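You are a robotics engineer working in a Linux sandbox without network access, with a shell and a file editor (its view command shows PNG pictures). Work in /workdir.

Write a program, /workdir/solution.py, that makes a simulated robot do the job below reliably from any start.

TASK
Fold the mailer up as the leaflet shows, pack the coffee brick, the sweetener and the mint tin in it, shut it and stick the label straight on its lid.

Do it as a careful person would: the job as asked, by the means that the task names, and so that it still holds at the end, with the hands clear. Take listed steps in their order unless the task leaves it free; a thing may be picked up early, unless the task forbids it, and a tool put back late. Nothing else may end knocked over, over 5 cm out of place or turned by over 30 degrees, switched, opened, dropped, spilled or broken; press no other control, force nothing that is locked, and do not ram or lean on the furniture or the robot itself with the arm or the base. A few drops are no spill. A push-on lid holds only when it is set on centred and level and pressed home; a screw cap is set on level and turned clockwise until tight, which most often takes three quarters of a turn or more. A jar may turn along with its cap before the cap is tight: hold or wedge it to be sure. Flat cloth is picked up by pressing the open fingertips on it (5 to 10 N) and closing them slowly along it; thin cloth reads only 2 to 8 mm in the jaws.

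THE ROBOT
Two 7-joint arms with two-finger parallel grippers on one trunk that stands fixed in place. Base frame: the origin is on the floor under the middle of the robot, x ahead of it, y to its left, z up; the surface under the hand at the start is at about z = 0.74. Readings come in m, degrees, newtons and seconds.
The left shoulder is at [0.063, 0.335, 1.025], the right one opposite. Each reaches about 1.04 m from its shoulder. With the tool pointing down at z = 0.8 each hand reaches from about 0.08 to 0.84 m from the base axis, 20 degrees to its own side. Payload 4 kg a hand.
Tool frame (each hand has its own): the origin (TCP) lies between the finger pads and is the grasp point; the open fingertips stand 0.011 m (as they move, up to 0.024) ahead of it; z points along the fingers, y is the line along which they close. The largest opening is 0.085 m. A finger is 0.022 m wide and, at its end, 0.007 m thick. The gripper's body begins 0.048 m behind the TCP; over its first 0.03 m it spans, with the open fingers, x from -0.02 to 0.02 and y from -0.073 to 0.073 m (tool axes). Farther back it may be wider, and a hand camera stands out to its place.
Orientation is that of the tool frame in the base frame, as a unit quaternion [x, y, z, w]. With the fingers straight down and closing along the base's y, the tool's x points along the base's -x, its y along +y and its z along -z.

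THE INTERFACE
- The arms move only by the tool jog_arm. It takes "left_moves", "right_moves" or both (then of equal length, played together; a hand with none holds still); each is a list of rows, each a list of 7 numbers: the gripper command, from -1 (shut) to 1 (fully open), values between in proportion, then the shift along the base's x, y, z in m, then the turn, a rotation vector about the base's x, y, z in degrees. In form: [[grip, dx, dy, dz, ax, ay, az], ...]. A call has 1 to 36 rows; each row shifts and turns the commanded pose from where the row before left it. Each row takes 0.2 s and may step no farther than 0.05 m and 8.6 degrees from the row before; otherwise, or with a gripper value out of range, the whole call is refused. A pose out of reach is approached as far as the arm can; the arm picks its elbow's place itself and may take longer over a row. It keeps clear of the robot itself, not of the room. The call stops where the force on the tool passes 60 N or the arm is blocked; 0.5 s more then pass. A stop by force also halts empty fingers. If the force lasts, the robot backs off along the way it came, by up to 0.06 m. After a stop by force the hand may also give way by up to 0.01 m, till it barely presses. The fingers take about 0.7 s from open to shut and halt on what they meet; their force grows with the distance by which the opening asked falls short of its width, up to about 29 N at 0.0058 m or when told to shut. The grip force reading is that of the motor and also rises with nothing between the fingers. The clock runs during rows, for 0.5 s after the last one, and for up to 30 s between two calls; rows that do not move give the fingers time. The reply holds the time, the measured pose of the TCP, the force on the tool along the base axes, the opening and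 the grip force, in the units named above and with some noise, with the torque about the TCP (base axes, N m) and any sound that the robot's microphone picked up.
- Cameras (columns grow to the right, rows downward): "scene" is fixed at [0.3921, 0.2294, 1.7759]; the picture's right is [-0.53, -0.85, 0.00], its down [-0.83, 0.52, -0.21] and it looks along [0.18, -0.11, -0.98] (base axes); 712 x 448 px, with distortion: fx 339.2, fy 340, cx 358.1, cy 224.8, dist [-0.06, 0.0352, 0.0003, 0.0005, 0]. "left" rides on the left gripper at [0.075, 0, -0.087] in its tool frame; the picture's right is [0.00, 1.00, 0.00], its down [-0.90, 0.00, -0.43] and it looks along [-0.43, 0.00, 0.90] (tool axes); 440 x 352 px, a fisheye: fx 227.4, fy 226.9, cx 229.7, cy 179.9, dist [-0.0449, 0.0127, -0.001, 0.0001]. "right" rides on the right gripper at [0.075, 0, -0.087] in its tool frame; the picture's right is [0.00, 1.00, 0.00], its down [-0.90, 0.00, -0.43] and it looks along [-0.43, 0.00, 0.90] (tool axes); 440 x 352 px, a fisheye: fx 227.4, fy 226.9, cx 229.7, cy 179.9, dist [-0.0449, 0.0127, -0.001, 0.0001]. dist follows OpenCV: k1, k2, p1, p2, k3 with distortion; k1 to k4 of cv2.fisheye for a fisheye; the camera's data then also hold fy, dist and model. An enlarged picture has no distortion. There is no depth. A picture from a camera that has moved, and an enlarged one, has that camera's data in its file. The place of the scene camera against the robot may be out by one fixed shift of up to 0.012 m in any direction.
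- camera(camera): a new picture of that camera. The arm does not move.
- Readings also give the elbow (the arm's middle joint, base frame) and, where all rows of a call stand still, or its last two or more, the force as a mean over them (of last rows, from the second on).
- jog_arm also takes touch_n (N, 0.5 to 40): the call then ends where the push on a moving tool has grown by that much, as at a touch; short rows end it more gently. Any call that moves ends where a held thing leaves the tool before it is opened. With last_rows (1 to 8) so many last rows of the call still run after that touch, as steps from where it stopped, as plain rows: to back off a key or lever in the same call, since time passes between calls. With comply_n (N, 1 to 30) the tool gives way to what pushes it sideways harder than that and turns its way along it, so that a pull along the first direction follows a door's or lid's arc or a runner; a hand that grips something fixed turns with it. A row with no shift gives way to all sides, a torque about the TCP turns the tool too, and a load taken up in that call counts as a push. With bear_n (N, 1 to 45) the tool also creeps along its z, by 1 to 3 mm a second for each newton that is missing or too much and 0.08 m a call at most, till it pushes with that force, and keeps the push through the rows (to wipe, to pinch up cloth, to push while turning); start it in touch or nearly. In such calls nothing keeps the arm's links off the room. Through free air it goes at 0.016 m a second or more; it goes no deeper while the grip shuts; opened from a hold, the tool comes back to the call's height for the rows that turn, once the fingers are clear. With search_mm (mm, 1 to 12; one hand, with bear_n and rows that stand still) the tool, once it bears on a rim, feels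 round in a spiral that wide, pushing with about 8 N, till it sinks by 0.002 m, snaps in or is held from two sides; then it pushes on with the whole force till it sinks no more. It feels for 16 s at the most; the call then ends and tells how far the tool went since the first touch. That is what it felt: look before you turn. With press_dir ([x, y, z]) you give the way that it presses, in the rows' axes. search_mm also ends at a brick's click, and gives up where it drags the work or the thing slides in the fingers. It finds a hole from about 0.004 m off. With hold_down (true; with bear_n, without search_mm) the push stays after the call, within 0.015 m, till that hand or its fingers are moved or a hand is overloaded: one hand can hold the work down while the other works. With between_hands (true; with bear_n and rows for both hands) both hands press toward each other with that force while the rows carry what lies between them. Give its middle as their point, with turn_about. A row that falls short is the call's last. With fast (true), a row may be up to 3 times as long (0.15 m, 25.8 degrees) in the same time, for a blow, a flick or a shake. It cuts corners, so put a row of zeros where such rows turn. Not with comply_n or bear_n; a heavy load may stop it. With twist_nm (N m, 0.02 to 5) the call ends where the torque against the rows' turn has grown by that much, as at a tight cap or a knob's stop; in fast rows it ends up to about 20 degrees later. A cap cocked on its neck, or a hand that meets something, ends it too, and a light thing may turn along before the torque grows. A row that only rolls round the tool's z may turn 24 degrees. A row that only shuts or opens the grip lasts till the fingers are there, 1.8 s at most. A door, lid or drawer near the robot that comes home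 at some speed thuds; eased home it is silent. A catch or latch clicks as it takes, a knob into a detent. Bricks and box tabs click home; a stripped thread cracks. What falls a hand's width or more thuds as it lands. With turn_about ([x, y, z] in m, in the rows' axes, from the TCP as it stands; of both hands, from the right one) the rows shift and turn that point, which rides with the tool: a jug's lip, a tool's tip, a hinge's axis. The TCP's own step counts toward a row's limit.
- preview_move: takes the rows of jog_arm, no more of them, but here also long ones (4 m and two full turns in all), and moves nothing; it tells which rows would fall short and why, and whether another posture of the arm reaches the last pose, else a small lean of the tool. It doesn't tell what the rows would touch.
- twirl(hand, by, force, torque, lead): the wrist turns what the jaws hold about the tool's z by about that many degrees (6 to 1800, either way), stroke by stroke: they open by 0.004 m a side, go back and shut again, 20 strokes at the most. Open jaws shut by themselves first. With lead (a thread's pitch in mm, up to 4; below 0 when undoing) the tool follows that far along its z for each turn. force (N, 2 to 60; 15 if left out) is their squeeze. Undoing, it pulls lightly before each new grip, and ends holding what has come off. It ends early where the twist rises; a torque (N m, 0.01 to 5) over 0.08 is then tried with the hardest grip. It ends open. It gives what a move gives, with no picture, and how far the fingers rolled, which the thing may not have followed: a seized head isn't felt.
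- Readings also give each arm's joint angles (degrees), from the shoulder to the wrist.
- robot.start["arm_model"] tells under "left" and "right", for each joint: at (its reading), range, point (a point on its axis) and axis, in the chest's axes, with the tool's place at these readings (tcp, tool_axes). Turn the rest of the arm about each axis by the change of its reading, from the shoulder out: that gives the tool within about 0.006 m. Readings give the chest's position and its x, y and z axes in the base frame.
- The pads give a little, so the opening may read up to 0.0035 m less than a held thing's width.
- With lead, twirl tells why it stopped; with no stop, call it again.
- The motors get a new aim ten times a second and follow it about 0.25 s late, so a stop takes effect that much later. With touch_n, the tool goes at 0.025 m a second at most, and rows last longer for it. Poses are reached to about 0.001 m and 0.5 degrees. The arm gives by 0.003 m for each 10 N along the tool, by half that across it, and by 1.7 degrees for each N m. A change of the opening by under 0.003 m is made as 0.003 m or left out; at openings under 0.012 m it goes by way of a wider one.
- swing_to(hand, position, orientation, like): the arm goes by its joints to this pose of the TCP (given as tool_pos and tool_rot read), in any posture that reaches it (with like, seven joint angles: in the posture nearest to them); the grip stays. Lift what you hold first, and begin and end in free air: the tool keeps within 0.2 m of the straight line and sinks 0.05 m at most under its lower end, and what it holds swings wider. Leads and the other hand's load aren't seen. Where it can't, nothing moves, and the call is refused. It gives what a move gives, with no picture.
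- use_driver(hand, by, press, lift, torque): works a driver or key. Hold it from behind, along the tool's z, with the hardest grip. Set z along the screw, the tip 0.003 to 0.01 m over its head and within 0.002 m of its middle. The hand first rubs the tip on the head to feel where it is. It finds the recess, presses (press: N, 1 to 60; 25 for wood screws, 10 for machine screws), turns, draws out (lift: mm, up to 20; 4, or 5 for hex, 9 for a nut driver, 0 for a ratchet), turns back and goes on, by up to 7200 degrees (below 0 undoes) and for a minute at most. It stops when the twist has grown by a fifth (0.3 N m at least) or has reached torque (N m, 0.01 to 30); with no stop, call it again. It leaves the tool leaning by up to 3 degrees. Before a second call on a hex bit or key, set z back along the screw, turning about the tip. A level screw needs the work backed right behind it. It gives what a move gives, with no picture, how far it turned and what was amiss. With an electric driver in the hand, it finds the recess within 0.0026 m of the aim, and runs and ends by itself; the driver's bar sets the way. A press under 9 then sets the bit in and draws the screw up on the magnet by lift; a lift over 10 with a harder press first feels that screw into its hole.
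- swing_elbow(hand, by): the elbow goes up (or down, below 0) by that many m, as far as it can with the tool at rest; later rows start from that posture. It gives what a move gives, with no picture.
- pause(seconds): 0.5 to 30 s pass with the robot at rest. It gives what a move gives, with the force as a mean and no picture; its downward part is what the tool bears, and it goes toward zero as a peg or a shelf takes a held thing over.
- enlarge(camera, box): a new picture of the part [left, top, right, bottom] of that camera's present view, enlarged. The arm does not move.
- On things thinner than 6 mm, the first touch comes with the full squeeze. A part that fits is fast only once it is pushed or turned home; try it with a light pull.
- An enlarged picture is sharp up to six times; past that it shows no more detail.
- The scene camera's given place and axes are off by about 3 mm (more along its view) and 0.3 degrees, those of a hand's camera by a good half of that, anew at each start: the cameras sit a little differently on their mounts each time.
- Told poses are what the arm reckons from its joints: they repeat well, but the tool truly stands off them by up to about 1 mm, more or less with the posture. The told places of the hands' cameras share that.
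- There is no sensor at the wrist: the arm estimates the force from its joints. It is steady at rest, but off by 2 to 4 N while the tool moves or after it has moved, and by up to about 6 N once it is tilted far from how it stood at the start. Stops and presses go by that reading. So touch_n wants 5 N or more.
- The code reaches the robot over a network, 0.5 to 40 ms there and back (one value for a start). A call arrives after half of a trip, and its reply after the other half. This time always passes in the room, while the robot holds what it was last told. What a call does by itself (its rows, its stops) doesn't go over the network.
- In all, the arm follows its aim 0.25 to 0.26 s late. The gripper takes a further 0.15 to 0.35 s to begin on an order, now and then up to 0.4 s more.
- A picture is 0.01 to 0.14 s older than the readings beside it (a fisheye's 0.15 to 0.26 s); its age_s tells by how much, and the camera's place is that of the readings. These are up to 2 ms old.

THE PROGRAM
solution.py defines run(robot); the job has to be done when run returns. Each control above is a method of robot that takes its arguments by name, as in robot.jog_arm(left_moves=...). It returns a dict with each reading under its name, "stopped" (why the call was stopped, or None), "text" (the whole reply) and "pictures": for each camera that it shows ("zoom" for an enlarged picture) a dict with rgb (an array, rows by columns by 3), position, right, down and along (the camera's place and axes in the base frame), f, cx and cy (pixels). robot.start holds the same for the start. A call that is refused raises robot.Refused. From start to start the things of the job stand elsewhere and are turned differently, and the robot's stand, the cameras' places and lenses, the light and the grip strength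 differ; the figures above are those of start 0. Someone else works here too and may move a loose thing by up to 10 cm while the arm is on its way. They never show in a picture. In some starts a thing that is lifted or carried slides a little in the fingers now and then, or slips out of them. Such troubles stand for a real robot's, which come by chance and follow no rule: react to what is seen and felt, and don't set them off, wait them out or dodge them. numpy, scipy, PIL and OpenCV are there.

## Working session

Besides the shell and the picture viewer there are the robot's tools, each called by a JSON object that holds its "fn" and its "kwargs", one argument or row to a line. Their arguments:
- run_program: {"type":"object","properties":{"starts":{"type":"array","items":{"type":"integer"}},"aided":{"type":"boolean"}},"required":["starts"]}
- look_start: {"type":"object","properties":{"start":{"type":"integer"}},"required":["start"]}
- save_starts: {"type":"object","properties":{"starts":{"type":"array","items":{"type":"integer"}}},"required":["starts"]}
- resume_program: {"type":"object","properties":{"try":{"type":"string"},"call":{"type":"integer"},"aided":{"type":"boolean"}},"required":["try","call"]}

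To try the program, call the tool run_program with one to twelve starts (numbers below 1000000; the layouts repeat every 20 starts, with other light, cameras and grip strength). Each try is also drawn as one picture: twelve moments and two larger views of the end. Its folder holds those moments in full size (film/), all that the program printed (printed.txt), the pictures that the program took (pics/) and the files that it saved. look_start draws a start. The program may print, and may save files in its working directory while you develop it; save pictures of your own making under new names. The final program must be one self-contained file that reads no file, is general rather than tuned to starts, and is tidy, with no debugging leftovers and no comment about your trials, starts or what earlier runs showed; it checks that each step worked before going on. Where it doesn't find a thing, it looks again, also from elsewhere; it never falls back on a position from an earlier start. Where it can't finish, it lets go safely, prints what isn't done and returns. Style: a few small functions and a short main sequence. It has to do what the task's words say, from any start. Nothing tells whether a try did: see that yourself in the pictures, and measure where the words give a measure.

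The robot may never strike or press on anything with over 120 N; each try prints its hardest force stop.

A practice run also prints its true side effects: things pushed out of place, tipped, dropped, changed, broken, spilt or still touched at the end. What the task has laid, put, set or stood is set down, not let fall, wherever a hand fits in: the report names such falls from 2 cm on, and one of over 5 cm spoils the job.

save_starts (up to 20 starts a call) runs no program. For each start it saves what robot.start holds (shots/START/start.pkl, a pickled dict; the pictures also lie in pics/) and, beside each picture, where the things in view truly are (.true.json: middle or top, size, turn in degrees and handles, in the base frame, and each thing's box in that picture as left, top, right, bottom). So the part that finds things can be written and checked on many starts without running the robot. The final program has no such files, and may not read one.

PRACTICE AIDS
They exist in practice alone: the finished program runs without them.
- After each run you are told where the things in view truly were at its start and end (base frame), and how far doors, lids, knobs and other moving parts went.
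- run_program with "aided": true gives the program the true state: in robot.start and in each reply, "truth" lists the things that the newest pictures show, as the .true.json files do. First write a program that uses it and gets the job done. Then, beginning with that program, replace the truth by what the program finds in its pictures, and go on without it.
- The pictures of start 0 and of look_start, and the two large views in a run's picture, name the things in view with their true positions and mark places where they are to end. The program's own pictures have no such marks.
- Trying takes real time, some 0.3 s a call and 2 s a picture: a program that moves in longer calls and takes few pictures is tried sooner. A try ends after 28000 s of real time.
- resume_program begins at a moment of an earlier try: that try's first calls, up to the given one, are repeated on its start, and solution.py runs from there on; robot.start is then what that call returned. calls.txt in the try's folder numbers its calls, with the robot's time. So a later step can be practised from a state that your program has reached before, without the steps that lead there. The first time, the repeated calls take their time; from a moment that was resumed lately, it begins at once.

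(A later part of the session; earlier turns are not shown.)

```bash
cd /workdir; sed -n 350,506p src/d_steps.py
```

```text
            off = 11 + 4 * sin(angle)
            x, y = 100 + 50 * cos(angle) + off * sin(angle), 69 - 50 * sin(angle) + off * cos(angle)
            hand.to((x, end * y, 14), facing(end, angle), speed=speed)

    hand.to((230, -30, 130), UPRIGHT, 0, FAST)
    hold(job, job.other(hand), *ON_FLOOR)
    for end in (-1, 1):
        hand.to((200, end * 30, 110), facing(end, 0))
        hand.path([(190, end * 135 - 5, 110), (144, end * 135 - 5, 14)])
        sweep(end, (-20, 0, 30, 60, 90, 110, 135, 162), 85)
        hand.wait(9)
        sweep(end, (135, 110, 90, 70), 110)
        hand.path([(150, end * 10, 40), (190, end * 10, 110)], 110)
    hand.to((200, 0, 130), UPRIGHT)
    job.look()
    side = hand.side
    return all(job.sees_past(*[(side * x, end * y, 35) for x, y in ((135, 78), (135, 88), (150, 90))])
               for end in (-1, 1))


def square_walls(job, hand):
    """Nudge the front and the back wall upright, so that the side wall can close over the ears."""
    hold(job, job.other(hand), *ON_FLOOR)
    hand.to((200, -60, 120), ((-0.3, 0, -1), OUT)).path([(75, -115, 110), (75, -115, 50)])
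    hand.to((75, -72, 50), speed=60, wait=3).path([(75, -115, 50), (75, -115, 120)])
    way_round = [(250, -20, 180), (220, 143, 180), (65, 143, 180)]
    hand.path(way_round, FAST).to((65, 58, 180), speed=70, wait=3).to((65, 143, 180))
    hand.path(way_round[1::-1], FAST)
    job.go()
    return True


def crease_inner_wall(job, hand):
    """Raise the inner wall's end and bend it over onto the outer wall."""
    hand.to((263, -8, 110), UPRIGHT, 0, FAST)
    hold(job, job.other(hand), *ON_FLOOR)
    job.look()
    pry(job, hand, (246, -8), X, 74, 47, 10)
    hand.path([hand.where - 15 * X, (195, -20, 45), (175, -20, 40), (135, -20, 40)], 60, wait=7)
    hand.path([(200, -20, 45), (235, -20, 45), (235, -20, 110)])
    job.edges = np.vstack([FRONT_WALL, side_edges(job, job.other(hand))])
    job.look(outline(INNER_FOOT, high=np.nan, sides=(hand.side,)))
    return job.sees_past(*[(hand.side * 232, y, 0) for y in (-45, -25, 25, 45)])


def side_edges(job, hand):
    """What shows of one side: its flat panels, or its wall once that stands."""
    if hand in job.walls:
        return outline(SIDE_WALL, high=71.5, sides=(hand.side,))
    return outline(*PANEL, sides=(hand.side,))


def raise_outer_wall(job, hand):
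    """Raise the outer wall against the ears."""
    hand.to((232, -18, 110), UPRIGHT, 0, FAST)
    hold(job, job.other(hand), *ON_FLOOR)
    pry(job, hand, (180, -18), X, 74, 48, 10, lead=35)
    hand.path([hand.where - 15 * X, (116, -18, 50)], 60, wait=7).path([(190, -18, 50), (230, -18, 120)])
    job.glance()
    return job.sees_past(*[(hand.side * 168, y, 0) for y in (-50, -25, 25, 50)])


def roll_inner_wall(job, hand):
    """Take both walls between the fingers, roll the inner one down and click its tabs home."""
    def straddle(wall, radius, offset, lean, gap, speed=60):
        finger = (103.2, 1.2) + radius * np.array([cos(wall), sin(wall)])
        finger += offset * np.array([-sin(wall), cos(wall)])
        x, z = finger + gap / 2 * np.array([-cos(lean), sin(lean)])
        hand.to((x, 0, z), (turn(Y * lean) @ (0, 0.4, -1), AHEAD), gap, speed)

    hold(job, job.other(hand), *ON_FLOOR)
    straddle(50, 110, -12, 50, 50, speed=150)
    for place in ((50, 70, -12, 50, 50), (50, 55, -9, 50, 50), (70, 55, -2, 50, 50), (87, 55, -2, 45, 50),
                  (87, 55, -2, 30, 50), (87, 55, -2, 15, 50), (87, 50, -2, 5, 50), (87, 38, -2, 0, 46),
                  (88, 28, -2, 0, 36), (90, 22, -2, 0, 24)):
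        straddle(*place)
    hand.wait(2).to((97, 0, 20), gap=16, speed=30, wait=4).to((99.5, 0, 20), gap=11, speed=30, wait=5)
    hand.to((99.5, 0, 5), speed=20, wait=3).grip(0, wait=3)
    job.clicks = 0
    job.go()
    for gap in (0, 13, 0, 0, 16, 0):
        if job.clicks < 2:
            hand.grip(gap, wait=11)
            job.bear(hand, 44, DOWN)
    hand.to((100, 0, 25), gap=30, speed=40, wait=2)
    job.go()
    hand.sync()
    hand.to((100, -20, 150))
    if job.clicks:
        job.walls.add(hand)
        job.edges = np.vstack([FRONT_WALL] + [side_edges(job, each) for each in job.hands])
    return job.clicks > 0


# ---------------------------------------------------------------- packing

LENGTHWISE = (((0, 0.4, -1), AHEAD), ((0, 0.15, -1), -AHEAD))
PACKING = {  # where the left hand lowers a good, the x that it slides it to, and the tool's facings
    "coffee brick": ((-34, 2), -34, LENGTHWISE),
    "sweetener": ((32, 2), 11, LENGTHWISE),
    "mint tin": ((65, -4), 47, (UPRIGHT, ((0.4, 0, -1), OUT))),
}


def choose_grip(job, name):
    """The tool's axes for picking a good up, and its facing for setting it down in the box."""
    hand, good, options = job.left, job.goods[name], []
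    length, width, _ = GOODS[name]
    spins = np.arange(0, 360, 15) if length == width else good.yaw - job.box.yaw + np.array([90, -90])
    others = [each.origin for each in job.goods.values() if each is not good]
    for rank, facing in enumerate(PACKING[name][2]):
        for spin in spins:
            axes = turn(Z * spin) @ job.box.axes @ tool(*(hand.mirror * way for way in facing))
            poses = [pose_of(good.origin + z * Z, axes) for z in (7, 130)]
            reaches = np.array([np.linalg.norm(hand.wrist(pose)) for pose in poses])
            cost = 5 * np.sum(np.maximum(0, np.maximum(300 - reaches, reaches - 680)))
            cost += 10 * max(0, abs(hand.roll(poses[0])) - 145) + abs(wrap(spin)) / 5 + 40 * rank
            for finger, other in itertools.product((-42, 42), others):
                cost += 3 * max(0, 60 - np.linalg.norm(good.origin + finger * axes[:, 1] - other))
            options.append((cost, axes, facing))
    return min(options, key=lambda option: option[0])[1:]


def locate_good(job, name):
    """Search for a good, from other places too."""
    places = [(380, 380, 270), (620, 230, 250), (480, 80, 300)]
    while name not in find_goods(job, job.picture("scene"), job.picture("left")):
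        if not places:
            raise Blocked(f"the {name} does not show")
        place = places.pop(0)
        job.left.rise(place[2]).reach(place, tool(DOWN, Y), speed=FAST)
        job.stand()


def hover_over(job, name):
    """Bring the open hand over a good and find it from there; None if it does not show."""
    span = np.arange(-130, 131, 10)
    for _ in range(TRIES):
        axes, _ = choose_grip(job, name)
        last = job.goods[name]
        job.left.reach(last.origin + 130 * Z, axes, 80, FAST)
        job.stand()
        good = find_good([job.picture("left")], name, grid(last.x + span, last.y + span))
        if good is None:
            return None
        job.goods[name] = good
        if np.linalg.norm(good.origin - last.origin) < 25:
            return choose_grip(job, name)
    return None


def pick(job, name):
    """Take a good by its long sides; the facing to set it down with, or None if it is not held."""
    hand, grip = job.left, hover_over(job, name)
    if grip is None:
        return None
    axes, facing = grip
```

```bash
cd /workdir; cat src/c_arms.py
```

```text
# ---------------------------------------------------------------- arms

TIP = 23.5  # from the TCP to the shut fingertips
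ROW_TIME, MAX_ROWS, ROW_TURN = 0.2, 36, 8.4
FAST = 225  # mm a second
DOWN, OUT, AHEAD = -Z, X, Y
UPRIGHT = (DOWN, OUT)  # a tool's way along the fingers, and its camera's side
PARK = np.array([400.0, -380.0, 270.0])


def pose_of(tip, axes):
    """A pose as tip, tilt from straight down and the camera's bearing: fit to interpolate."""
    axis = np.cross(DOWN, axes[:, 2]) + 1e-12
    tilt = unit(axis) * np.degrees(np.arctan2(np.linalg.norm(axis), -axes[2, 2]))
    return np.array([*tip, *tilt, bearing(turn(-tilt) @ axes[:, 0])])


def axes_of(pose):
    return turn(pose[3:6]) @ tool(DOWN, np.array([cos(pose[6]), sin(pose[6]), 0]))


def tcp_of(pose):
    """The TCP in the base frame, in metres."""
    return (pose[:3] + TABLE - TIP * axes_of(pose)[:, 2]) / 1000


class Hand:
    """One hand: what it reads, where it is told to be, and the poses that it has yet to pass."""

    def __init__(self, job, name, side):
        self.job, self.name, self.side = job, name, side
        self.mirror = np.array([side, 1.0, 1.0])
        self.shoulder = np.array([63.0, -335.0 * side, 285.0])
        self.gap, self.holds, self.queue, self.aim = self.opening, None, [], None
        self.sync()

    def reading(self, key):
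        return np.array(self.job.readings[f"{self.name}_{key}"], float)

    @property
    def opening(self):
        return 1000 * float(self.reading("opening"))

    @property
    def force(self):
        """The force on the tool along the hand's own axes of the mailer."""
        return self.reading("contact_force") @ self.job.box.axes * self.mirror

    @property
    def pose(self):
        axes = Rotation.from_quat(self.reading("tool_rot")).as_matrix()
        return pose_of(1000 * self.reading("tool_pos") - TABLE + TIP * axes[:, 2], axes)

    @property
    def where(self):
        return self.job.box.from_base(self.pose[:3]) * self.mirror

    @property
    def goal(self):
        return self.queue[-1][0] if self.queue else self.aim

    def wrist(self, pose):
        """The wrist as seen from the shoulder."""
        return pose[:3] - 334 * axes_of(pose)[:, 2] - self.shoulder

    def forearm(self):
        """Points along the arm from the elbow to the gripper's body."""
        pose, elbow = self.pose, 1000 * self.reading("elbow") - TABLE
        wrist, body = (pose[:3] - back * axes_of(pose)[:, 2] for back in (334, 150))
        return np.vstack([np.linspace(elbow, wrist, 12), np.linspace(wrist, body, 8)])

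    def roll(self, pose):
        """How far the last joint has to be from the middle of its range."""
        return wrap(pose[6] - bearing(self.wrist(pose)))

    def leaning(self, tip):
        """The way for the fingers to point: down, and outward as far as the arm's length asks."""
        out = (tip - self.shoulder) * (1, 1, 0)
        return DOWN + unit(out) * np.clip((np.hypot(np.linalg.norm(out), tip[2] + 49) - 705) / 250, 0, 0.5)

    def sync(self):
        """Take the measured pose as the one that the next rows start from."""
        pose = self.pose
        wound = bearing(self.wrist(pose)) + self.side * self.reading("joint angles")[6]
        pose[6] = wound + wrap(pose[6] - wound)
        self.aim = pose

    def steps(self, start, end, speed):
        turning = np.linalg.norm(end[3:6] - start[3:6]) + abs(end[6] - start[6])
        count = max(1, np.linalg.norm(end[:3] - start[:3]) / (speed * ROW_TIME), turning / ROW_TURN)
        return list(np.linspace(start, end, int(np.ceil(count - 1e-6)) + 1)[1:])

    def reach(self, tip, axes, gap=None, speed=150, wait=0):
        """Queue a move to a pose in the base frame, rolling the way that the last joint allows."""
        start, end = self.goal, pose_of(tip, axes)
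        if abs(wrap(end[6] - start[6])) < 45:
            end[6] = start[6] + wrap(end[6] - start[6])
        else:
            end[6] = bearing(self.wrist(end)) + self.roll(end)
        self.gap = self.gap if gap is None else gap
        self.queue += [(pose, self.gap) for pose in self.steps(start, end, speed) + [end] * wait]
        return self

    def to(self, point, facing=None, gap=None, speed=150, wait=0):
        """Queue a move to a point in the hand's own axes of the mailer."""
        box, axes = self.job.box, axes_of(self.goal)
        if facing is not None:
            axes = box.axes @ tool(*(self.mirror * way for way in facing))
        return self.reach(box.to_base(self.mirror * point), axes, gap, speed, wait)

    def path(self, points, speed=150, wait=0):
        for point in points:
            self.to(point, speed=speed)
        return self.wait(wait)

    def wait(self, rows):
        self.queue += [(self.goal, self.gap)] * rows
        return self

    def grip(self, gap, wait=2):
        self.gap = gap
        return self.wait(1 + wait)

    def rise(self, height, speed=150):
        """Queue a move straight up to at least this height."""
        x, y, z = self.goal[:3]
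        return self.reach((x, y, max(z, height)), axes_of(self.goal), speed=speed)

    def release(self):
        """Queue taking the hand off what it holds down."""
        if self.holds is not None:
            self.holds = None
            self.reach(self.pose[:3] + 2 * Z, axes_of(self.aim), speed=80).rise(120)
        return self

    def give_way(self, other):
        """Queue waiting till the other hand has left the mailer."""
        over = [np.linalg.norm((pose[:3] - self.job.box.origin)[:2]) < 130 for pose, _ in other.queue]
        return self.wait(sum(over) - len(self.queue))

    def park(self):
        """Queue going to the side, out of the scene camera's view of the work."""
        self.release().rise(150)
        return self.reach(PARK * (1, self.side, 1), tool(DOWN, -self.side * Y), speed=FAST)

    def rows(self, count):
        """The next queued poses as rows of jog_arm; a hand that runs out stands still."""
        self.wait(count - len(self.queue))
        poses, rows = [self.aim] + [pose for pose, _ in self.queue], []
        for last, pose, (_, gap) in zip(poses, poses[1:count + 1], self.queue):
            spin = Rotation.from_matrix(axes_of(pose) @ axes_of(last).T).as_rotvec(degrees=True)
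            row = [np.clip(gap / 42.5 - 1, -1, 1), *(tcp_of(pose) - tcp_of(last)), *spin]
            rows.append([round(float(value), 7) for value in row])
        return rows

    def resume(self, done):
        """After a call that ended early, queue the rest of the way from where the hand stands."""
        rest = self.queue[done:]
        self.sync()
        self.queue = [(step, gap) for pose, gap in rest[:1] for step in self.steps(self.aim, pose, FAST)]
        self.queue += rest[1:]

    def swing(self, tip, axes, like=None):
        """Go to a pose by the joints, which may change the arm's posture."""
        pose = pose_of(tip, axes)
        if like is None:
            like = [self.side * bearing(self.wrist(pose)), 40, 0, 85, 0, 55, self.side * self.roll(pose)]
        self.job.go()
        try:
            reply = self.job.call("swing_to", hand=self.name, position=tcp_of(pose).tolist(),
                                  orientation=Rotation.from_matrix(axes).as_quat().tolist(),
                                  like=[float(angle) for angle in like])
        except self.job.robot.Refused as refusal:
            raise Blocked(str(refusal)) from refusal
        self.sync()
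        if reply["stopped"]:
            raise Blocked(reply["stopped"])

    def settle(self):
        """Make sure that a free hand stands where it was told to, its elbow up and no joint flipped."""
        if abs(np.prod(sin(self.reading("joint angles")[1:3]))) > 0.25:
            self.job.call("swing_elbow", hand=self.name, by=0.3)
        aim, pose, joints = self.aim, self.pose, self.reading("joint angles")
        off = np.linalg.norm(pose[:3] - aim[:3])
        askew = np.degrees(Rotation.from_matrix(axes_of(pose) @ axes_of(aim).T).magnitude())
        if off > 2 or askew > 1.5:
            self.sync()
        if off > 30 or askew > 8 or abs(joints[2]) > 100 or joints[5] < 0:
            self.unwind()
            self.reach((*aim[:2], max(150, aim[2])), axes_of(aim), speed=FAST).reach(aim[:3], axes_of(aim))
            self.job.go()

    def unwind(self):
        """Go as near to the parking place as the joints allow, and swing into the usual posture there."""
        parked = self.park().goal
        with contextlib.suppress(Blocked):
            self.job.go()
        self.swing(parked[:3], axes_of(parked))


class Job:
    """The robot and what it knows of the table."""

    def __init__(self, robot):
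        self.robot, self.readings = robot, dict(robot.start)
        self.scene = Picture(robot.start["pictures"]["scene"])
        self.correction = (Frame(0, 0, 0), Frame(0, 0, 0))  # of the scene camera's place
        self.box, self.edges, self.walls = Frame(0, 0, SQUARE), BLANK, set()
        self.goods, self.lifted, self.packed = {}, set(), set()
        self.label = self.near = self.far = None
        self.pictures, self.clicks, self.calibrated = [], 0, False
        self.left, self.right = self.hands = Hand(self, "left", -1), Hand(self, "right", 1)

    def other(self, hand):
        return self.left if hand is self.right else self.right

    def call(self, control, **arguments):
        reply = getattr(self.robot, control)(**arguments)
        self.readings.update(reply)
        self.clicks += sum(line.count("click") for line in re.findall("heard:.*", reply["text"]))
        return reply

    def go(self, **options):
        """Play the queued moves of both hands together, going on after harmless breaks."""
        breaks = 0
        while hands := [hand for hand in self.hands if hand.queue]:
            count = min(MAX_ROWS, max(len(hand.queue) for hand in hands))
            moves = {f"{hand.name}_moves": hand.rows(count) for hand in hands}
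            reply = self.call("jog_arm", **moves, **options)
            let_go = re.search(r"row (\d+).*left the tool", reply["stopped"] or "")
            short = re.search(r"out of reach.*?row (\d+)", reply["text"])
            breaks += bool(let_go or short)
            if reply["stopped"] and not let_go or breaks > 8:
                for hand in self.hands:
                    hand.resume(len(hand.queue))
                raise Blocked(reply["stopped"] or "out of reach")
            for hand in hands:
                if let_go or short:
                    hand.resume(int(let_go.group(1)) - 1 if let_go else int(short.group(1)))
                else:
                    hand.aim, hand.queue = hand.queue[count - 1][0], hand.queue[count:]
            for hand in self.hands:
                if hand.holds and hand.force[2] < 10 and not hand.queue:
                    if not (let_go or short):
                        raise Blocked("the hold on the mailer is lost")
                    hand.wait(1).resume(0)

    def bear(self, hand, newtons, way):
        """Play a hand's queued moves while it pushes along a way of its own axes."""
        self.go(bear_n=newtons, press_dir=(self.box.axes @ (hand.mirror * way)).tolist())
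        hand.sync()

    def stand(self):
        """Finish the queued moves and let the cameras catch up."""
        self.go()
        for hand in self.hands:
            if hand.holds is None:
                hand.settle()
        time.sleep(0.25)

    def picture(self, camera):
        picture = Picture(self.call("camera", camera=camera)["pictures"][camera])
        return picture.correct(*self.correction) if camera == "scene" else picture

    def close_up(self, centre, radius):
        """An enlarged scene picture of the table round a point."""
        u, v = self.scene.pixels(np.asarray(centre) + grid((-radius, radius), (-radius, radius)))
        height, width = self.scene.layers["light"].shape
        box = np.clip([u.min(), v.min(), u.max(), v.max()], 0, [width, height, width, height])
        reply = self.call("enlarge", camera="scene", box=[int(edge) for edge in box])
        picture = Picture(reply["pictures"]["zoom"]).correct(*self.correction)
        for hand in self.hands:
            picture.hide(hand.forearm(), 65)
        return picture

    def glance(self):
        """Take a picture of the mailer with each camera."""
        self.stand()
        self.pictures = [self.close_up(self.box.to_base((0, 60, 0)), 260),
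                         self.picture("left"), self.picture("right")]

    def look(self, *more_edges):
        """Find the mailer again; False if it has moved. One that an arm hides is taken to be in place."""
        self.glance()
        edges = np.vstack([self.edges, *more_edges])
        box, support = fit_edges(self.pictures, "card", edges, self.box)
        if support < SURE and not any(hand.holds for hand in self.hands):
            rough = search_card(self.picture("scene"), edges, self.box, 120, 24)
            box, support = max((box, support), fit_edges(self.pictures, "card", edges, rough),
                               key=lambda fit: fit[1])
        if support < SURE / 2:
            if any(hand.holds or np.linalg.norm(hand.where[:2]) < 150 for hand in self.hands):
                return True
            raise Blocked("the mailer does not show")
        moved = np.linalg.norm(box.origin - self.box.origin) > 25
        self.box = box
        return not moved

    def sees_past(self, *points):
        """Whether the last look showed the table through these points, or at least no card."""
        values = [picture.sample("card", self.box.to_base(points)) for picture in self.pictures]
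        return (any(np.mean(seen < BLUE) >= 0.5 for seen in values)
                or not any(np.mean(seen > BROWN) >= 0.5 for seen in values))

    def withdraw(self):
        """Let go of the card, lift the hands off the work, the holding one last, and park them."""
        order = sorted(self.hands, key=lambda hand: hand.holds is not None)
        for hand in order:
            hand.queue, hand.holds = [], None
        for hand in order:
            if hand.opening > 1.2:
                hand.grip(max(70, hand.opening))
            hand.rise(290, speed=100)
            with contextlib.suppress(Blocked):
                self.go()
        for hand in self.hands:
            hand.unwind()
```

```bash
cd /workdir; cat src/a_base.py src/b_vision.py; cat sq.sh; cat src/z_debug.py
```

```text
"""Fold a mailer, pack three goods in it, shut it and stick a label on its lid.

Lengths are in mm and heights are over the table. The mailer's frame has its origin in the middle
of the floor, x to the right and y toward the lid. A hand's moves are written for the right hand
and mirrored for the left one, so a positive x is always that hand's own side.
"""
import contextlib
import itertools
import re
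import time

import cv2
import numpy as np
from scipy import ndimage
from scipy.spatial.transform import Rotation

TABLE = np.array([0.0, 0.0, 740.0])
X, Y, Z = np.eye(3)
SQUARE = -90.0  # yaw of a mailer whose front wall faces the robot
TRIES = 3


class Unfinished(Exception):
    """The job cannot go on."""


class Blocked(Exception):
    """A move was stopped by something in its way."""


# ---------------------------------------------------------------- geometry

def sin(angle):
    return np.sin(np.radians(angle))


def cos(angle):
    return np.cos(np.radians(angle))


def wrap(angle):
    return (angle + 180) % 360 - 180


def bearing(vector):
    return np.degrees(np.arctan2(vector[1], vector[0]))


def unit(vector):
    return np.asarray(vector, float) / np.linalg.norm(vector)


def turn(rotation_vector):
    return Rotation.from_rotvec(rotation_vector, degrees=True).as_matrix()


def tool(along, camera):
    """Tool axes with the fingers pointing along one way and the camera on the given side."""
    z = unit(along)
    x = unit(camera - z * np.dot(camera, z))
    return np.column_stack([x, np.cross(z, x), z])


def grid(xs, ys, z=0.0):
    return np.stack(np.meshgrid(xs, ys, [z], indexing="ij"), -1)[:, :, 0].astype(float)


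class Frame:
    """A place and a turn on the table."""

    def __init__(self, x, y, yaw, scale=1.0):
        self.x, self.y, self.yaw, self.scale = x, y, yaw, scale
        self.origin = np.array([x, y, 0.0])
        self.axes = turn(Z * yaw)

    def to_base(self, points):
        return self.origin + self.scale * np.asarray(points, float) @ self.axes.T

    def from_base(self, points):
        return (np.asarray(points, float) - self.origin) @ self.axes / self.scale


# ---------------------------------------------------------------- vision

def outline(*chains, low=0.0, high=2.4, sides=(1,)):
    """Samples (x, y, low z, high z, outward x, outward y) of edges that run anticlockwise."""
    samples = []
    for chain, side in itertools.product(chains, sides):
        for start, end in zip(np.array(chain[:-1], float), np.array(chain[1:], float)):
            along, count = unit(end - start), max(1, int(np.linalg.norm(end - start) / 6))
            for x, y in np.linspace(start, end, count + 2)[1:-1]:
                samples.append((side * x, y, low, high, side * along[1], -along[0]))
    return np.array(samples)


def rectangle(length, width):
    return np.array([(-1, -1), (1, -1), (1, 1), (-1, 1), (-1, -1)]) * (length / 2, width / 2)


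BOTH = (1, -1)
PANEL = ([(180, -64), (246, -61)], [(249, -47), (249, -23)], [(246, -21), (246, 21)],
         [(249, 23), (249, 47)], [(246, 61), (180, 64)])
PANELS = outline(*PANEL, sides=BOTH)
FLAT_FRONT = outline([(12, -135), (100, -135), (137, -131.5), (162, -118), (162, -72)], sides=BOTH)
FLAT_LID = outline([(162, 72), (162, 118), (137, 131.5)],
                   [(118, 147), (135, 165), (152, 193), (152, 238), (92.5, 258.5)], sides=BOTH)
FLAT_FLAP = outline([(87.5, 270), (87.5, 303)], [(62, 328.5), (0, 328.5)], sides=BOTH)
BLANK = np.vstack([PANELS, FLAT_FRONT, FLAT_LID, FLAT_FLAP])
FRONT_WALL = outline([(12, -67.7), (98, -67.7)], high=69.7, sides=BOTH)
BACK_WALL = outline([(92, 67.7), (0, 67.7)], high=71.3, sides=BOTH)
INNER_FOOT = [(180.5, -60), (180.5, 60)]
SIDE_WALL = [(104.4, -66), (104.4, 66)]
LABEL_TOP = 75.0
LABEL_EDGES = rectangle(95, 95)
LABEL = outline(LABEL_EDGES, low=LABEL_TOP, high=LABEL_TOP)
FEEDER = outline([(60, -24), (60, 95), (-60, 95), (-60, -24)], high=LABEL_TOP)  # in the label's frame
PLAN_STEP = 4.0
PLAN = grid(np.arange(100, 1100, PLAN_STEP), np.arange(-640, 640, PLAN_STEP))
SURE = 0.35  # the support or score from which a fit is trusted
BLUE, BROWN = 0.3, 0.68  # on the card layer, the table lies under the one and card over the other
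GOODS = {  # length, width, and how much a warmth and a greenness look like it (1 is fully)
    "coffee brick": (82, 48, lambda warm, green: (warm > 0.6) * (-green - 0.03) / 0.2),
    "sweetener": (76, 46, lambda warm, green: (warm > 0.75) * (green - 0.05) / 0.18),
    "mint tin": (51, 51, lambda warm, green: (warm < 0.6) * (green - 0.05) / 0.3),
}


class Picture:
    """A camera's picture as layers of light and of colour, measured from the table's blue."""

    def __init__(self, data):
        self.data = data
        self.position = 1000 * np.array(data["position"]) - TABLE
        self.axes = np.array([data["right"], data["down"], data["along"]], float)
        smooth = cv2.GaussianBlur(np.asarray(data["rgb"], np.float32), (0, 0), 0.8) + 8
        red, _, blue = np.moveaxis(np.log(smooth), -1, 0)
        layers = {"light": np.minimum(red, blue), "card": red - blue}
        red, green, blue = np.moveaxis(np.log(-np.log(1 - smooth / 265)), -1, 0)  # highlights unbleached
        layers.update(warm=red - blue, green=green - (red + blue) / 2)
        table = layers["card"] < np.percentile(layers["card"][::4, ::4], 15)
        self.layers = {name: layer - np.median(layer[table]) for name, layer in layers.items()}
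        self.layers["card"] /= np.clip(np.percentile(self.layers["card"][::4, ::4], 88), 0.45, 0.72)

    def correct(self, seen, true):
        """Move the camera so that what it saw at one frame lies at the other."""
        self.position = true.to_base(seen.from_base(self.position))
        self.axes = self.axes @ seen.axes @ true.axes.T
        return self

    def hide(self, centres, radius):
        """Blank out what lies behind balls of this radius."""
        for centre, u, v in zip(centres, *np.nan_to_num(self.pixels(centres), nan=-1e4)):
            size = self.data["f"] * radius / np.linalg.norm(centre - self.position)
            for layer in self.layers.values():
                cv2.circle(layer, (int(u), int(v)), int(size), np.nan, cv2.FILLED)

    def pixels(self, points):
        x, y, z = np.moveaxis((points - self.position) @ self.axes.T, -1, 0)
        z = np.where(z > 1, z, np.nan)
        u, v, k = x / z, y / z, self.data.get("dist")
        r2 = u * u + v * v + 1e-12
        if self.data.get("model") == "fisheye":
            t = np.arctan(np.sqrt(r2))
            stretch = t * np.polyval([k[3], k[2], k[1], k[0], 1], t * t) / np.sqrt(r2)
            u, v = u * stretch, v * stretch
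        elif k is not None:
            stretch = np.polyval([k[4], k[1], k[0], 1], r2)
            u, v = (u * stretch + 2 * k[2] * u * v + k[3] * (r2 + 2 * u * u),
                    v * stretch + 2 * k[3] * u * v + k[2] * (r2 + 2 * v * v))
        return (self.data["f"] * u + self.data["cx"] - 0.5,
                self.data.get("fy", self.data["f"]) * v + self.data["cy"] - 0.5)

    def sample(self, layer, points):
        """The layer's values where the points show; NaN outside the picture."""
        u, v = np.nan_to_num(self.pixels(points), nan=-9)
        return ndimage.map_coordinates(self.layers[layer], [v, u], order=1, cval=np.nan)


def silhouette(picture, frame, edges):
    """The edges as points and normals in the frame: a wall's foot from outside, else its top."""
    normals = np.column_stack([edges[:, 4:], np.zeros(len(edges))])
    points = edges[:, :3].copy()
    inside = np.sum((frame.from_base(picture.position) - points) * normals, 1) < 0
    points[inside, 2] = edges[inside, 3]
    known = np.isfinite(points[:, 2])
    return points[known], normals[known]


def edge_offsets(picture, layer, points, normals, reach):
    """How far out along each normal the thing's edge shows; NaN where it does not."""
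    steps = np.arange(-reach - 4, reach + 4.1, 0.5)
    profile = picture.sample(layer, points[:, None] + steps[:, None] * normals[:, None])
    slope = np.nan_to_num(ndimage.gaussian_filter1d(profile, 2.0, order=1, mode="nearest"))
    best, rows = 8 + slope[:, 8:-8].argmin(1), np.arange(len(points))
    inner, outer = profile[rows, best - 8], profile[rows, best + 8]
    if layer == "card":
        found = (inner > 0.55) & (outer < np.minimum(0.7, inner - 0.3))
    else:
        found = inner - outer > 0.15
    return np.where(found & (np.abs(steps[best]) < reach), steps[best], np.nan)


def fit_edges(pictures, layer, edges, frame, free_scale=False):
    """The nearby frame that fits the pictures, and how well they pin its weaker direction (1 is well)."""
    prior = np.diag([0.3, 0.3, 1e3, 2e3 if free_scale else 1e12])
    for reach in (14, 7, 4):
        rows, offsets = [], []
        for picture in pictures:
            p, n = silhouette(picture, frame, edges)
            offsets.append(edge_offsets(picture, layer, frame.to_base(p), n @ frame.axes.T, reach))
            rows.append(np.column_stack([n[:, :2], np.cross(p, n)[:, 2], np.sum(p * n, 1)]))
        rows, offsets = np.vstack(rows), np.concatenate(offsets)
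        rows, offsets = rows[np.isfinite(offsets)], offsets[np.isfinite(offsets)]
        step = np.zeros(4)
        for width in np.geomspace(reach, 1.5, 6):
            weighted = rows.T / (1 + ((offsets - rows @ step) / width) ** 2) ** 2
            step = np.linalg.solve(weighted @ rows + prior, weighted @ offsets)
        x, y, _ = frame.to_base([step[0], step[1], 0])
        frame = Frame(x, y, frame.yaw + np.degrees(step[2]), frame.scale + step[3])
    normals = rows[np.abs(offsets - rows @ step) < 2, :2]
    seen, known = (np.linalg.eigvalsh(each.T @ each)[0] for each in (normals, edges[:, 4:]))
    return frame, seen / known


def search(picture, plan, points, weights, centres, yaws):
    """The frame at which weighted points score most on a plan view of the picture, and that score."""
    plan, eye, best = np.nan_to_num(plan), picture.position, (None, -np.inf)
    centres = centres.reshape(-1, 1, 3)
    stretch = (eye[2] / (eye[2] - points[:, 2]))[:, None]
    for yaw in yaws:
        ground = eye[:2] + (centres + points @ turn(Z * yaw).T - eye)[..., :2] * stretch
        cells = np.rint((ground - PLAN[0, 0, :2]) / PLAN_STEP).astype(int)
        scores = plan.take(cells[..., 0] * plan.shape[1] + cells[..., 1], mode="clip") @ weights
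        if scores.max() > best[1]:
            best = (Frame(*centres[scores.argmax(), 0, :2], yaw), scores.max())
    return best


def search_card(picture, edges, guess, spread, swing):
    """A rough frame of the mailer within so many mm and degrees of a guess."""
    points, normals = silhouette(picture, guess, edges[::1 + len(edges) // 100])
    plan = np.clip((picture.sample("card", PLAN) - 0.45) / 0.25, -1, 1)
    weights = np.repeat([1.0, -1.0], len(points))
    for step, margin in ((12, 12), (3, 5)):
        span = np.arange(-spread, spread + 1, step)
        yaws = guess.yaw + np.arange(-swing, swing + 0.1, step / 3)
        probes = np.vstack([points - margin * normals, points + margin * normals])
        guess, _ = search(picture, plan, probes, weights, grid(guess.x + span, guess.y + span), yaws)
        spread, swing = 15, 5
    return guess


def search_square(picture, centres):
    """A rough frame of the label, as a white square whose turn is known to a quarter."""
    points, normals = silhouette(picture, Frame(0, 0, 0), LABEL[::2])
    probes = np.vstack([points - 7 * normals, points + 7 * normals])
    weights = np.repeat([1.0, -1.0], len(points))
    plan = ndimage.grey_closing(np.nan_to_num(picture.sample("light", PLAN)), size=3).clip(-0.2, 0.4)
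    rough, _ = search(picture, plan, probes, weights, centres, np.arange(0, 90, 6))
    span = np.arange(-12, 13, 2)
    return search(picture, plan, probes, weights, grid(rough.x + span, rough.y + span),
                  rough.yaw + np.arange(-8, 9, 2))[0]


def search_label(pictures, centres):
    """The label's frame, with y toward the dark feeder's body; None if it does not show."""
    def feeder_fit(frame):
        steps = []
        for picture in pictures:
            points, normals = silhouette(picture, frame, FEEDER)
            inner, outer = (picture.sample("light", frame.to_base(points + margin * normals))
                            for margin in (-6, 6))
            steps.append(np.clip(outer - inner, -0.3, 0.3) * (inner < 0))
        return np.nansum(steps)

    fits = [fit_edges([each], "light", LABEL, search_square(each, centres)) for each in pictures]
    label, support = max(fits, key=lambda fit: fit[1])
    turns = [Frame(label.x, label.y, wrap(label.yaw + 90 * quarter)) for quarter in range(4)]
    return max(turns, key=feeder_fit) if support > SURE else None


def likeness(picture, name, points):
    """How much a grid of points looks like a good, from 0 to 1, with its print filled in."""
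    warm, green = (np.nan_to_num(picture.sample(layer, points)) for layer in ("warm", "green"))
    return ndimage.grey_closing(GOODS[name][2](warm, green).clip(0, 1), size=5)


def find_good(pictures, name, centres):
    """The frame of a good near one of the centres, x along its length; None if it does not show."""
    length, width, _ = GOODS[name]
    edges, span, fits = outline(rectangle(length, width), low=15, high=15), np.arange(-9, 10, 1.5), []
    for picture in pictures:
        plan = likeness(picture, name, PLAN) + 0.15 * (picture.sample("warm", PLAN) > 0.3)
        points, normals = silhouette(picture, Frame(0, 0, 0), edges)
        probes = np.vstack([points * (0.5, 0.5, 1), points - 3 * normals, points + 6 * normals])
        weights = np.repeat([0.5, 0.5, -1], len(points)) / len(points)
        rough, _ = search(picture, plan, probes[::2], weights[::2], centres, np.arange(0, 180, 20))
        fits.append(search(picture, plan, probes, weights, grid(rough.x + span, rough.y + span),
                           rough.yaw + np.arange(-16, 17)))
    good, score = max(fits, key=lambda fit: fit[1])
    return good if score > SURE else None


def table_depth(picture):
    """Where the free table begins and ends in front of the robot."""
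    table = picture.sample("card", PLAN) < BLUE
    table = ndimage.binary_opening(table, np.ones((3, 3)))
    xs, ys = PLAN[:, 0, 0], PLAN[0, :, 1]
    near = xs[np.argmax(table[:, (ys > -400) & (ys < 300)].mean(1) > 0.12)]
    ends = xs[::-1][table[::-1, (ys > -150) & (ys < 100)].argmax(0)]
    return near, np.percentile(ends, 30)


#!/bin/bash
# short log of a run
grep -v "SHORT: row 1$\|swing\|  \. #\|  good\|sees True" runs/$1/log.txt | sed 's/ j[-0-9,]*//g; s/ [lr]wt=[0-9]*//g; s/ [lr][io]w=[0-9]*//g; s/ [lr][bf]e=[-0-9]*//g; s/ [bf]w=[0-9]*//g; s/stopped in //; s/the force on the tool changed.*/touch/' | cut -c1-${2:-110} | head -${3:-70}


# ================================================================ DEBUG LAYER
import pickle, os, traceback
from PIL import Image
np.set_printoptions(precision=1, suppress=True, linewidth=200)
LOG = open('log.txt', 'w')
def log(*a): LOG.write(' '.join(map(str, a)) + '\n'); LOG.flush()
S = dict(n=0, T={}, now={}, looks=0)
def f0(v): return ','.join('%.0f' % e for e in v)
def ab(n): return 'lid' if n == 'mailer lid' else ''.join(w[0] for w in n.split()[1:])
def note(r):
    t = r.get('truth')
    if t and r.get('pictures'):
        for x in (t if isinstance(t, list) else t['things']):
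            o = S['T'].get(x['name'])
            if o and x['name'] in ('coffee brick', 'sweetener', 'mint tin', 'label feeder') and np.linalg.norm(np.subtract(o['centre'], x['centre'])) > 0.015:
                log('   MOVED', x['name'], f0(np.multiply(o['centre'], 1000)), '->', f0(np.multiply(x['centre'], 1000)), x['yaw'], x['tilt'])
            S['T'][x['name']] = x; S['now'][x['name']] = x
def terr(f, name, m=360):
    t = S['T'].get(name)
    if t is None or f is None: return '%s: %s' % (name, f and f0((f.x, f.y, f.yaw)))
    return 'err %.1f,%.1f,%.1f' % (f.x - t['centre'][0] * 1000, f.y - t['centre'][1] * 1000, (f.yaw - t['yaw'] + m / 2) % m - m / 2)
def angles(): return ' '.join('%s=%.0f' % (ab(n), t['now']) for n, t in sorted(S['now'].items()) if 'now' in t and n.startswith('mailer') and abs(t['now']) > 2.5)
def hs(job, hands=None):
    return ' | '.join('%s %s e%s F%s o%.1f j%s' % (h.name[0], f0(h.where), f0((h.pose[:3] - h.aim[:3]) @ job.box.axes * h.mirror), f0(h.force), h.opening, f0(h.reading('joint angles'))) for h in hands or job.hands)
_call = Job.call
def call(job, control, **a):
    S['n'] += 1
    r = _call(job, control, **a); note(r)
    for l in r['text'].split('\n'):
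        if ('out of reach' in l and not l.endswith('row 1')) or 'heard' in l: log('   TEXT #%d' % S['n'], l.replace('out of reach, approached as far as the arm can', 'SHORT').replace(' (1 is at the shoulder)', '')[:230])
    if r.get('stopped'): log('   STOP #%d' % S['n'], r['stopped'][:110])
    if control == 'swing_to': log('   swing #%d t=%.0f' % (S['n'], r['clock']), f0(r[a['hand'] + '_joint angles']))
    return r
Job.call = call
_go = Job.go
def go(job, **o):
    hands = [h for h in job.hands if h.queue]
    _go(job, **o)
    if hands: log('    . #%d t=%.0f' % (S['n'], job.readings['clock']), hs(job, hands))
Job.go = go
_fit = fit_edges
def fit_edges(*a, **k):
    f, q = _fit(*a, **k); S['q'] = q; return f, q
_look = Job.look
def look(job, *a):
    S['now'] = {}
    try: return _look(job, *a)
    finally:
        S['looks'] += 1
        log('  look%d #%d t=%.0f' % (S['looks'], S['n'], job.readings['clock']), f0((job.box.x, job.box.y, job.box.yaw)), terr(job.box, 'mailer'), 'q=%.2f' % S['q'], angles())
        pickle.dump(dict(pics=[p.data for p in job.pictures], corr=[(c.x, c.y, c.yaw, c.scale) for c in job.correction], box=(job.box.x, job.box.y, job.box.yaw), edges=job.edges, T=S['T'], arms=[h.forearm() for h in job.hands]), open('look%02d.pkl' % S['looks'], 'wb'))
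Job.look = look
_sees = Job.sees_past
def sees(job, *pts):
    r = _sees(job, *pts); log('  sees', r, *[' '.join('%.1f' % v for v in p.sample('card', job.box.to_base(pts))) + ' |' for p in job.pictures]); return r
Job.sees_past = sees
_cal = calibrate
def calibrate(job):
    _cal(job); a, b = job.correction; log('  calib', job.calibrated, f0((a.x - b.x, a.y - b.y)), '%.2f %.4f' % (a.yaw - b.yaw, a.scale), terr(job.box, 'mailer'))
_fg = find_good
def find_good(p, name, area):
    f = _fg(p, name, area); log('  good', name, f and f0((f.x, f.y)), terr(f, name, 180)); return f
_fl = find_label
def find_label(job, *c):
    r = _fl(job, *c); log('  label', r, terr(job.label, 'label'), 'q=%.2f' % S['q']); return r
_fp = sight
def sight(job, name):
    p = _fp(job, name); t = S['T'].get(name)
    log('  sight #%d' % S['n'], name, f0(p), *(['true', f0(job.box.from_base(np.multiply(t['centre'], 1000) - TABLE) * job.left.mirror), t['yaw'], t['tilt']] if t else []))
    return p
FR = lambda f: f and (f.x, f.y, f.yaw, f.scale)
UF = lambda t: t and Frame(*t)
def save(job, k):
    pickle.dump(dict(n=S['n'], scene=job.scene.data, corr=list(map(FR, job.correction)), box=FR(job.box), label=FR(job.label), goods={k: FR(v) for k, v in job.goods.items()}, packed=list(job.packed), edges=job.edges, near=job.near, far=job.far, cal=job.calibrated, walls=[h.name for h in job.walls],
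                     hands=[(h.gap, h.holds, h.queue, h.aim) for h in job.hands], T=S['T']), open('state%02d.pkl' % k, 'wb'))
def load(robot, path):
    d = pickle.load(open(path, 'rb'))
    robot.start['pictures'] = dict(scene=d['scene'])
    job = Job(robot)
    job.correction = tuple(map(UF, d['corr'])); job.box = UF(d['box']); job.label = UF(d['label']); job.goods = {k: UF(v) for k, v in d['goods'].items()}
    job.packed = set(d.get('packed', ()))
    job.edges, job.near, job.far, job.calibrated = d['edges'], d['near'], d['far'], d['cal']; job.walls = {h for h in job.hands if h.name in d['walls']}
    for h, v in zip(job.hands, d['hands']): h.gap, h.holds, h.queue, h.aim = v
    S['n'], S['T'] = d['n'], d['T']
    return job
def run(robot):
    job = load(robot, RESUME % FIRST) if RESUME else Job(robot)
    if not RESUME: note(robot.start)
    try:
        for k, (placing, step, *args) in enumerate(plan(job)):
            if k < FIRST: continue
            if k > LAST: break
            save(job, k); S['k'] = k
            attempt(job, placing, step, *args)
            if step is survey: log('  near %.0f far %.0f label' % (job.near, job.far), terr(job.label, 'label'))
        EXTRA(job)
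        log('END t=%.0f' % job.readings['clock'])
    except (Unfinished, Blocked) as e: log('UNFINISHED', e)
    except Exception: log(traceback.format_exc())
    save(job, 99)
def logged(step):
    def inner(job, *a):
        log('== %d %s %s #%d t=%.0f' % (S['k'], step.__name__, ' '.join(getattr(x, 'name', str(x)) for x in a), S['n'], job.readings['clock']))
        S['tries'] = S.get('tries', 0) + 1 if S.get('last') == S['k'] else 1; S['last'] = S['k']
        if S['tries'] > DEBUG_TRIES + 2 * (step.__name__ in ('slide_blank', 'pack')): raise Unfinished('debug tries')
        try: r = step(job, *a)
        except Blocked as e: log('  BLOCKED', str(e)[:150], hs(job)); raise
        if not r: log('  FAILED')
        return r
    inner.__name__ = step.__name__
    return inner
for _n in 'survey slide_blank crease_front_wall place_for_flap crease_flap raise_lid crease_back_wall place_for_side fold_ears square_walls crease_inner_wall raise_outer_wall roll_inner_wall pack place_for_lid fold_flap fold_wing shut_lid place_for_label take_label lay_label press_label'.split(): globals()[_n] = logged(globals()[_n])
def EXTRA(job): pass
RESUME, FIRST, LAST, DEBUG_TRIES = None, 0, 99, 3
```

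```bash
cd /workdir; ./sq.sh 098_start104 200 70; ls runs/098_start104 runs/098_start104/film
```

```text
== 0 survey  #0 t=0
  look1 #5 t=10 704,42,96 mailer: 704,42,96 q=1.29 
  near 340 far 876 label label: 538,-319,-98
== 1 slide_blank  #5 t=10
  look2 #10 t=25 704,43,96 mailer: 704,43,96 q=1.07 
  calib True 16,-1 0.05 1.0068 mailer: 689,42,96
  look3 #20 t=51 559,-0,38 mailer: 559,-0,38 q=0.91 
  FAILED
   TEXT #21 left hand SHORT: row 8 (row 8:oint 4 at its end; short by 0.008 m and 0.0 degrees)
   TEXT #22 left hand SHORT: row 1 (row 1:oint 4 at its end; short by 0.019 m and 1.0 degrees)
  look4 #30 t=72 559,0,38 mailer: 559,0,38 q=1.27 
== 1 slide_blank  #30 t=72
  look5 #36 t=80 559,0,38 mailer: 559,0,38 q=1.39 
  calib True 16,-1 0.05 1.0068 mailer: 559,0,38
  look6 #45 t=99 514,-17,-9 mailer: 514,-17,-9 q=1.20 
  FAILED
   TEXT #46 left hand SHORT: row 7 (row 7:oint 4 at its end; short by 0.014 m and 0.0 degrees)
   TEXT #47 left hand SHORT: row 1 (row 1:oint 4 at its end; short by 0.028 m and 1.0 degrees)
   TEXT #48 left hand SHORT: row 1 (row 1:oint 4 at its end; short by 0.021 m and 0.0 degrees)
   TEXT #49 left hand SHORT: row 1 (row 1:oint 4 at its end; short by 0.019 m and 0.0 degrees)
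   TEXT #50 left hand SHORT: row 1 (row 1:oint 4 at its end; short by 0.038 m and 1.0 degrees)
  look7 #58 t=120 513,-17,-9 mailer: 513,-17,-9 q=1.30 
== 1 slide_blank  #58 t=120
  look8 #64 t=128 514,-17,-9 mailer: 514,-17,-9 q=1.52 
  calib True 16,-1 0.05 1.0068 mailer: 514,-17,-9
  look9 #72 t=143 465,45,-90 mailer: 465,45,-90 q=1.49 
== 2 crease_front_wall  #72 t=143
  look10 #76 t=146 464,45,-90 mailer: 464,45,-90 q=1.28 
  look11 #90 t=176 466,45,-90 mailer: 466,45,-90 q=1.21 
  sees False nan nan nan 1.0 | 1.0 0.9 0.8 0.8 | 0.8 0.9 0.7 nan |
  FAILED
  look12 #99 t=197 462,42,-90 mailer: 462,42,-90 q=1.73 
== 2 slide_blank  #99 t=197
  look13 #104 t=201 462,42,-90 mailer: 462,42,-90 q=1.74 
  calib True 16,-1 0.05 1.0068 mailer: 462,42,-90
  look14 #111 t=210 464,11,-90 mailer: 464,11,-90 q=1.62 
== 2 crease_front_wall  #111 t=210
  look15 #117 t=216 464,11,-90 mailer: 464,11,-90 q=1.18 
  look16 #131 t=247 466,11,-91 mailer: 466,11,-91 q=1.22 
  sees False nan nan nan 1.0 | 1.0 0.9 0.8 0.8 | 0.8 0.7 0.7 nan |
  FAILED
  look17 #140 t=264 463,10,-91 mailer: 463,10,-91 q=1.72 
== 2 slide_blank  #140 t=264
== 2 crease_front_wall  #140 t=264
UNFINISHED debug tries
runs/098_start104:
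calls.txt
film
film.png
log.txt
look01.pkl
look02.pkl
look03.pkl
look04.pkl
look05.pkl
look06.pkl
look07.pkl
look08.pkl
look09.pkl
look10.pkl
look11.pkl
look12.pkl
look13.pkl
look14.pkl
look15.pkl
look16.pkl
look17.pkl
pics
printed.txt
solution.py
state00.pkl
state01.pkl
state02.pkl
state99.pkl

runs/098_start104/film:
00_0s.png
01_24s.png
02_45s.png
03_62s.png
04_82s.png
05_103s.png
06_120s.png
07_146s.png
08_176s.png
09_210s.png
10_235s.png
11_265s.png
```

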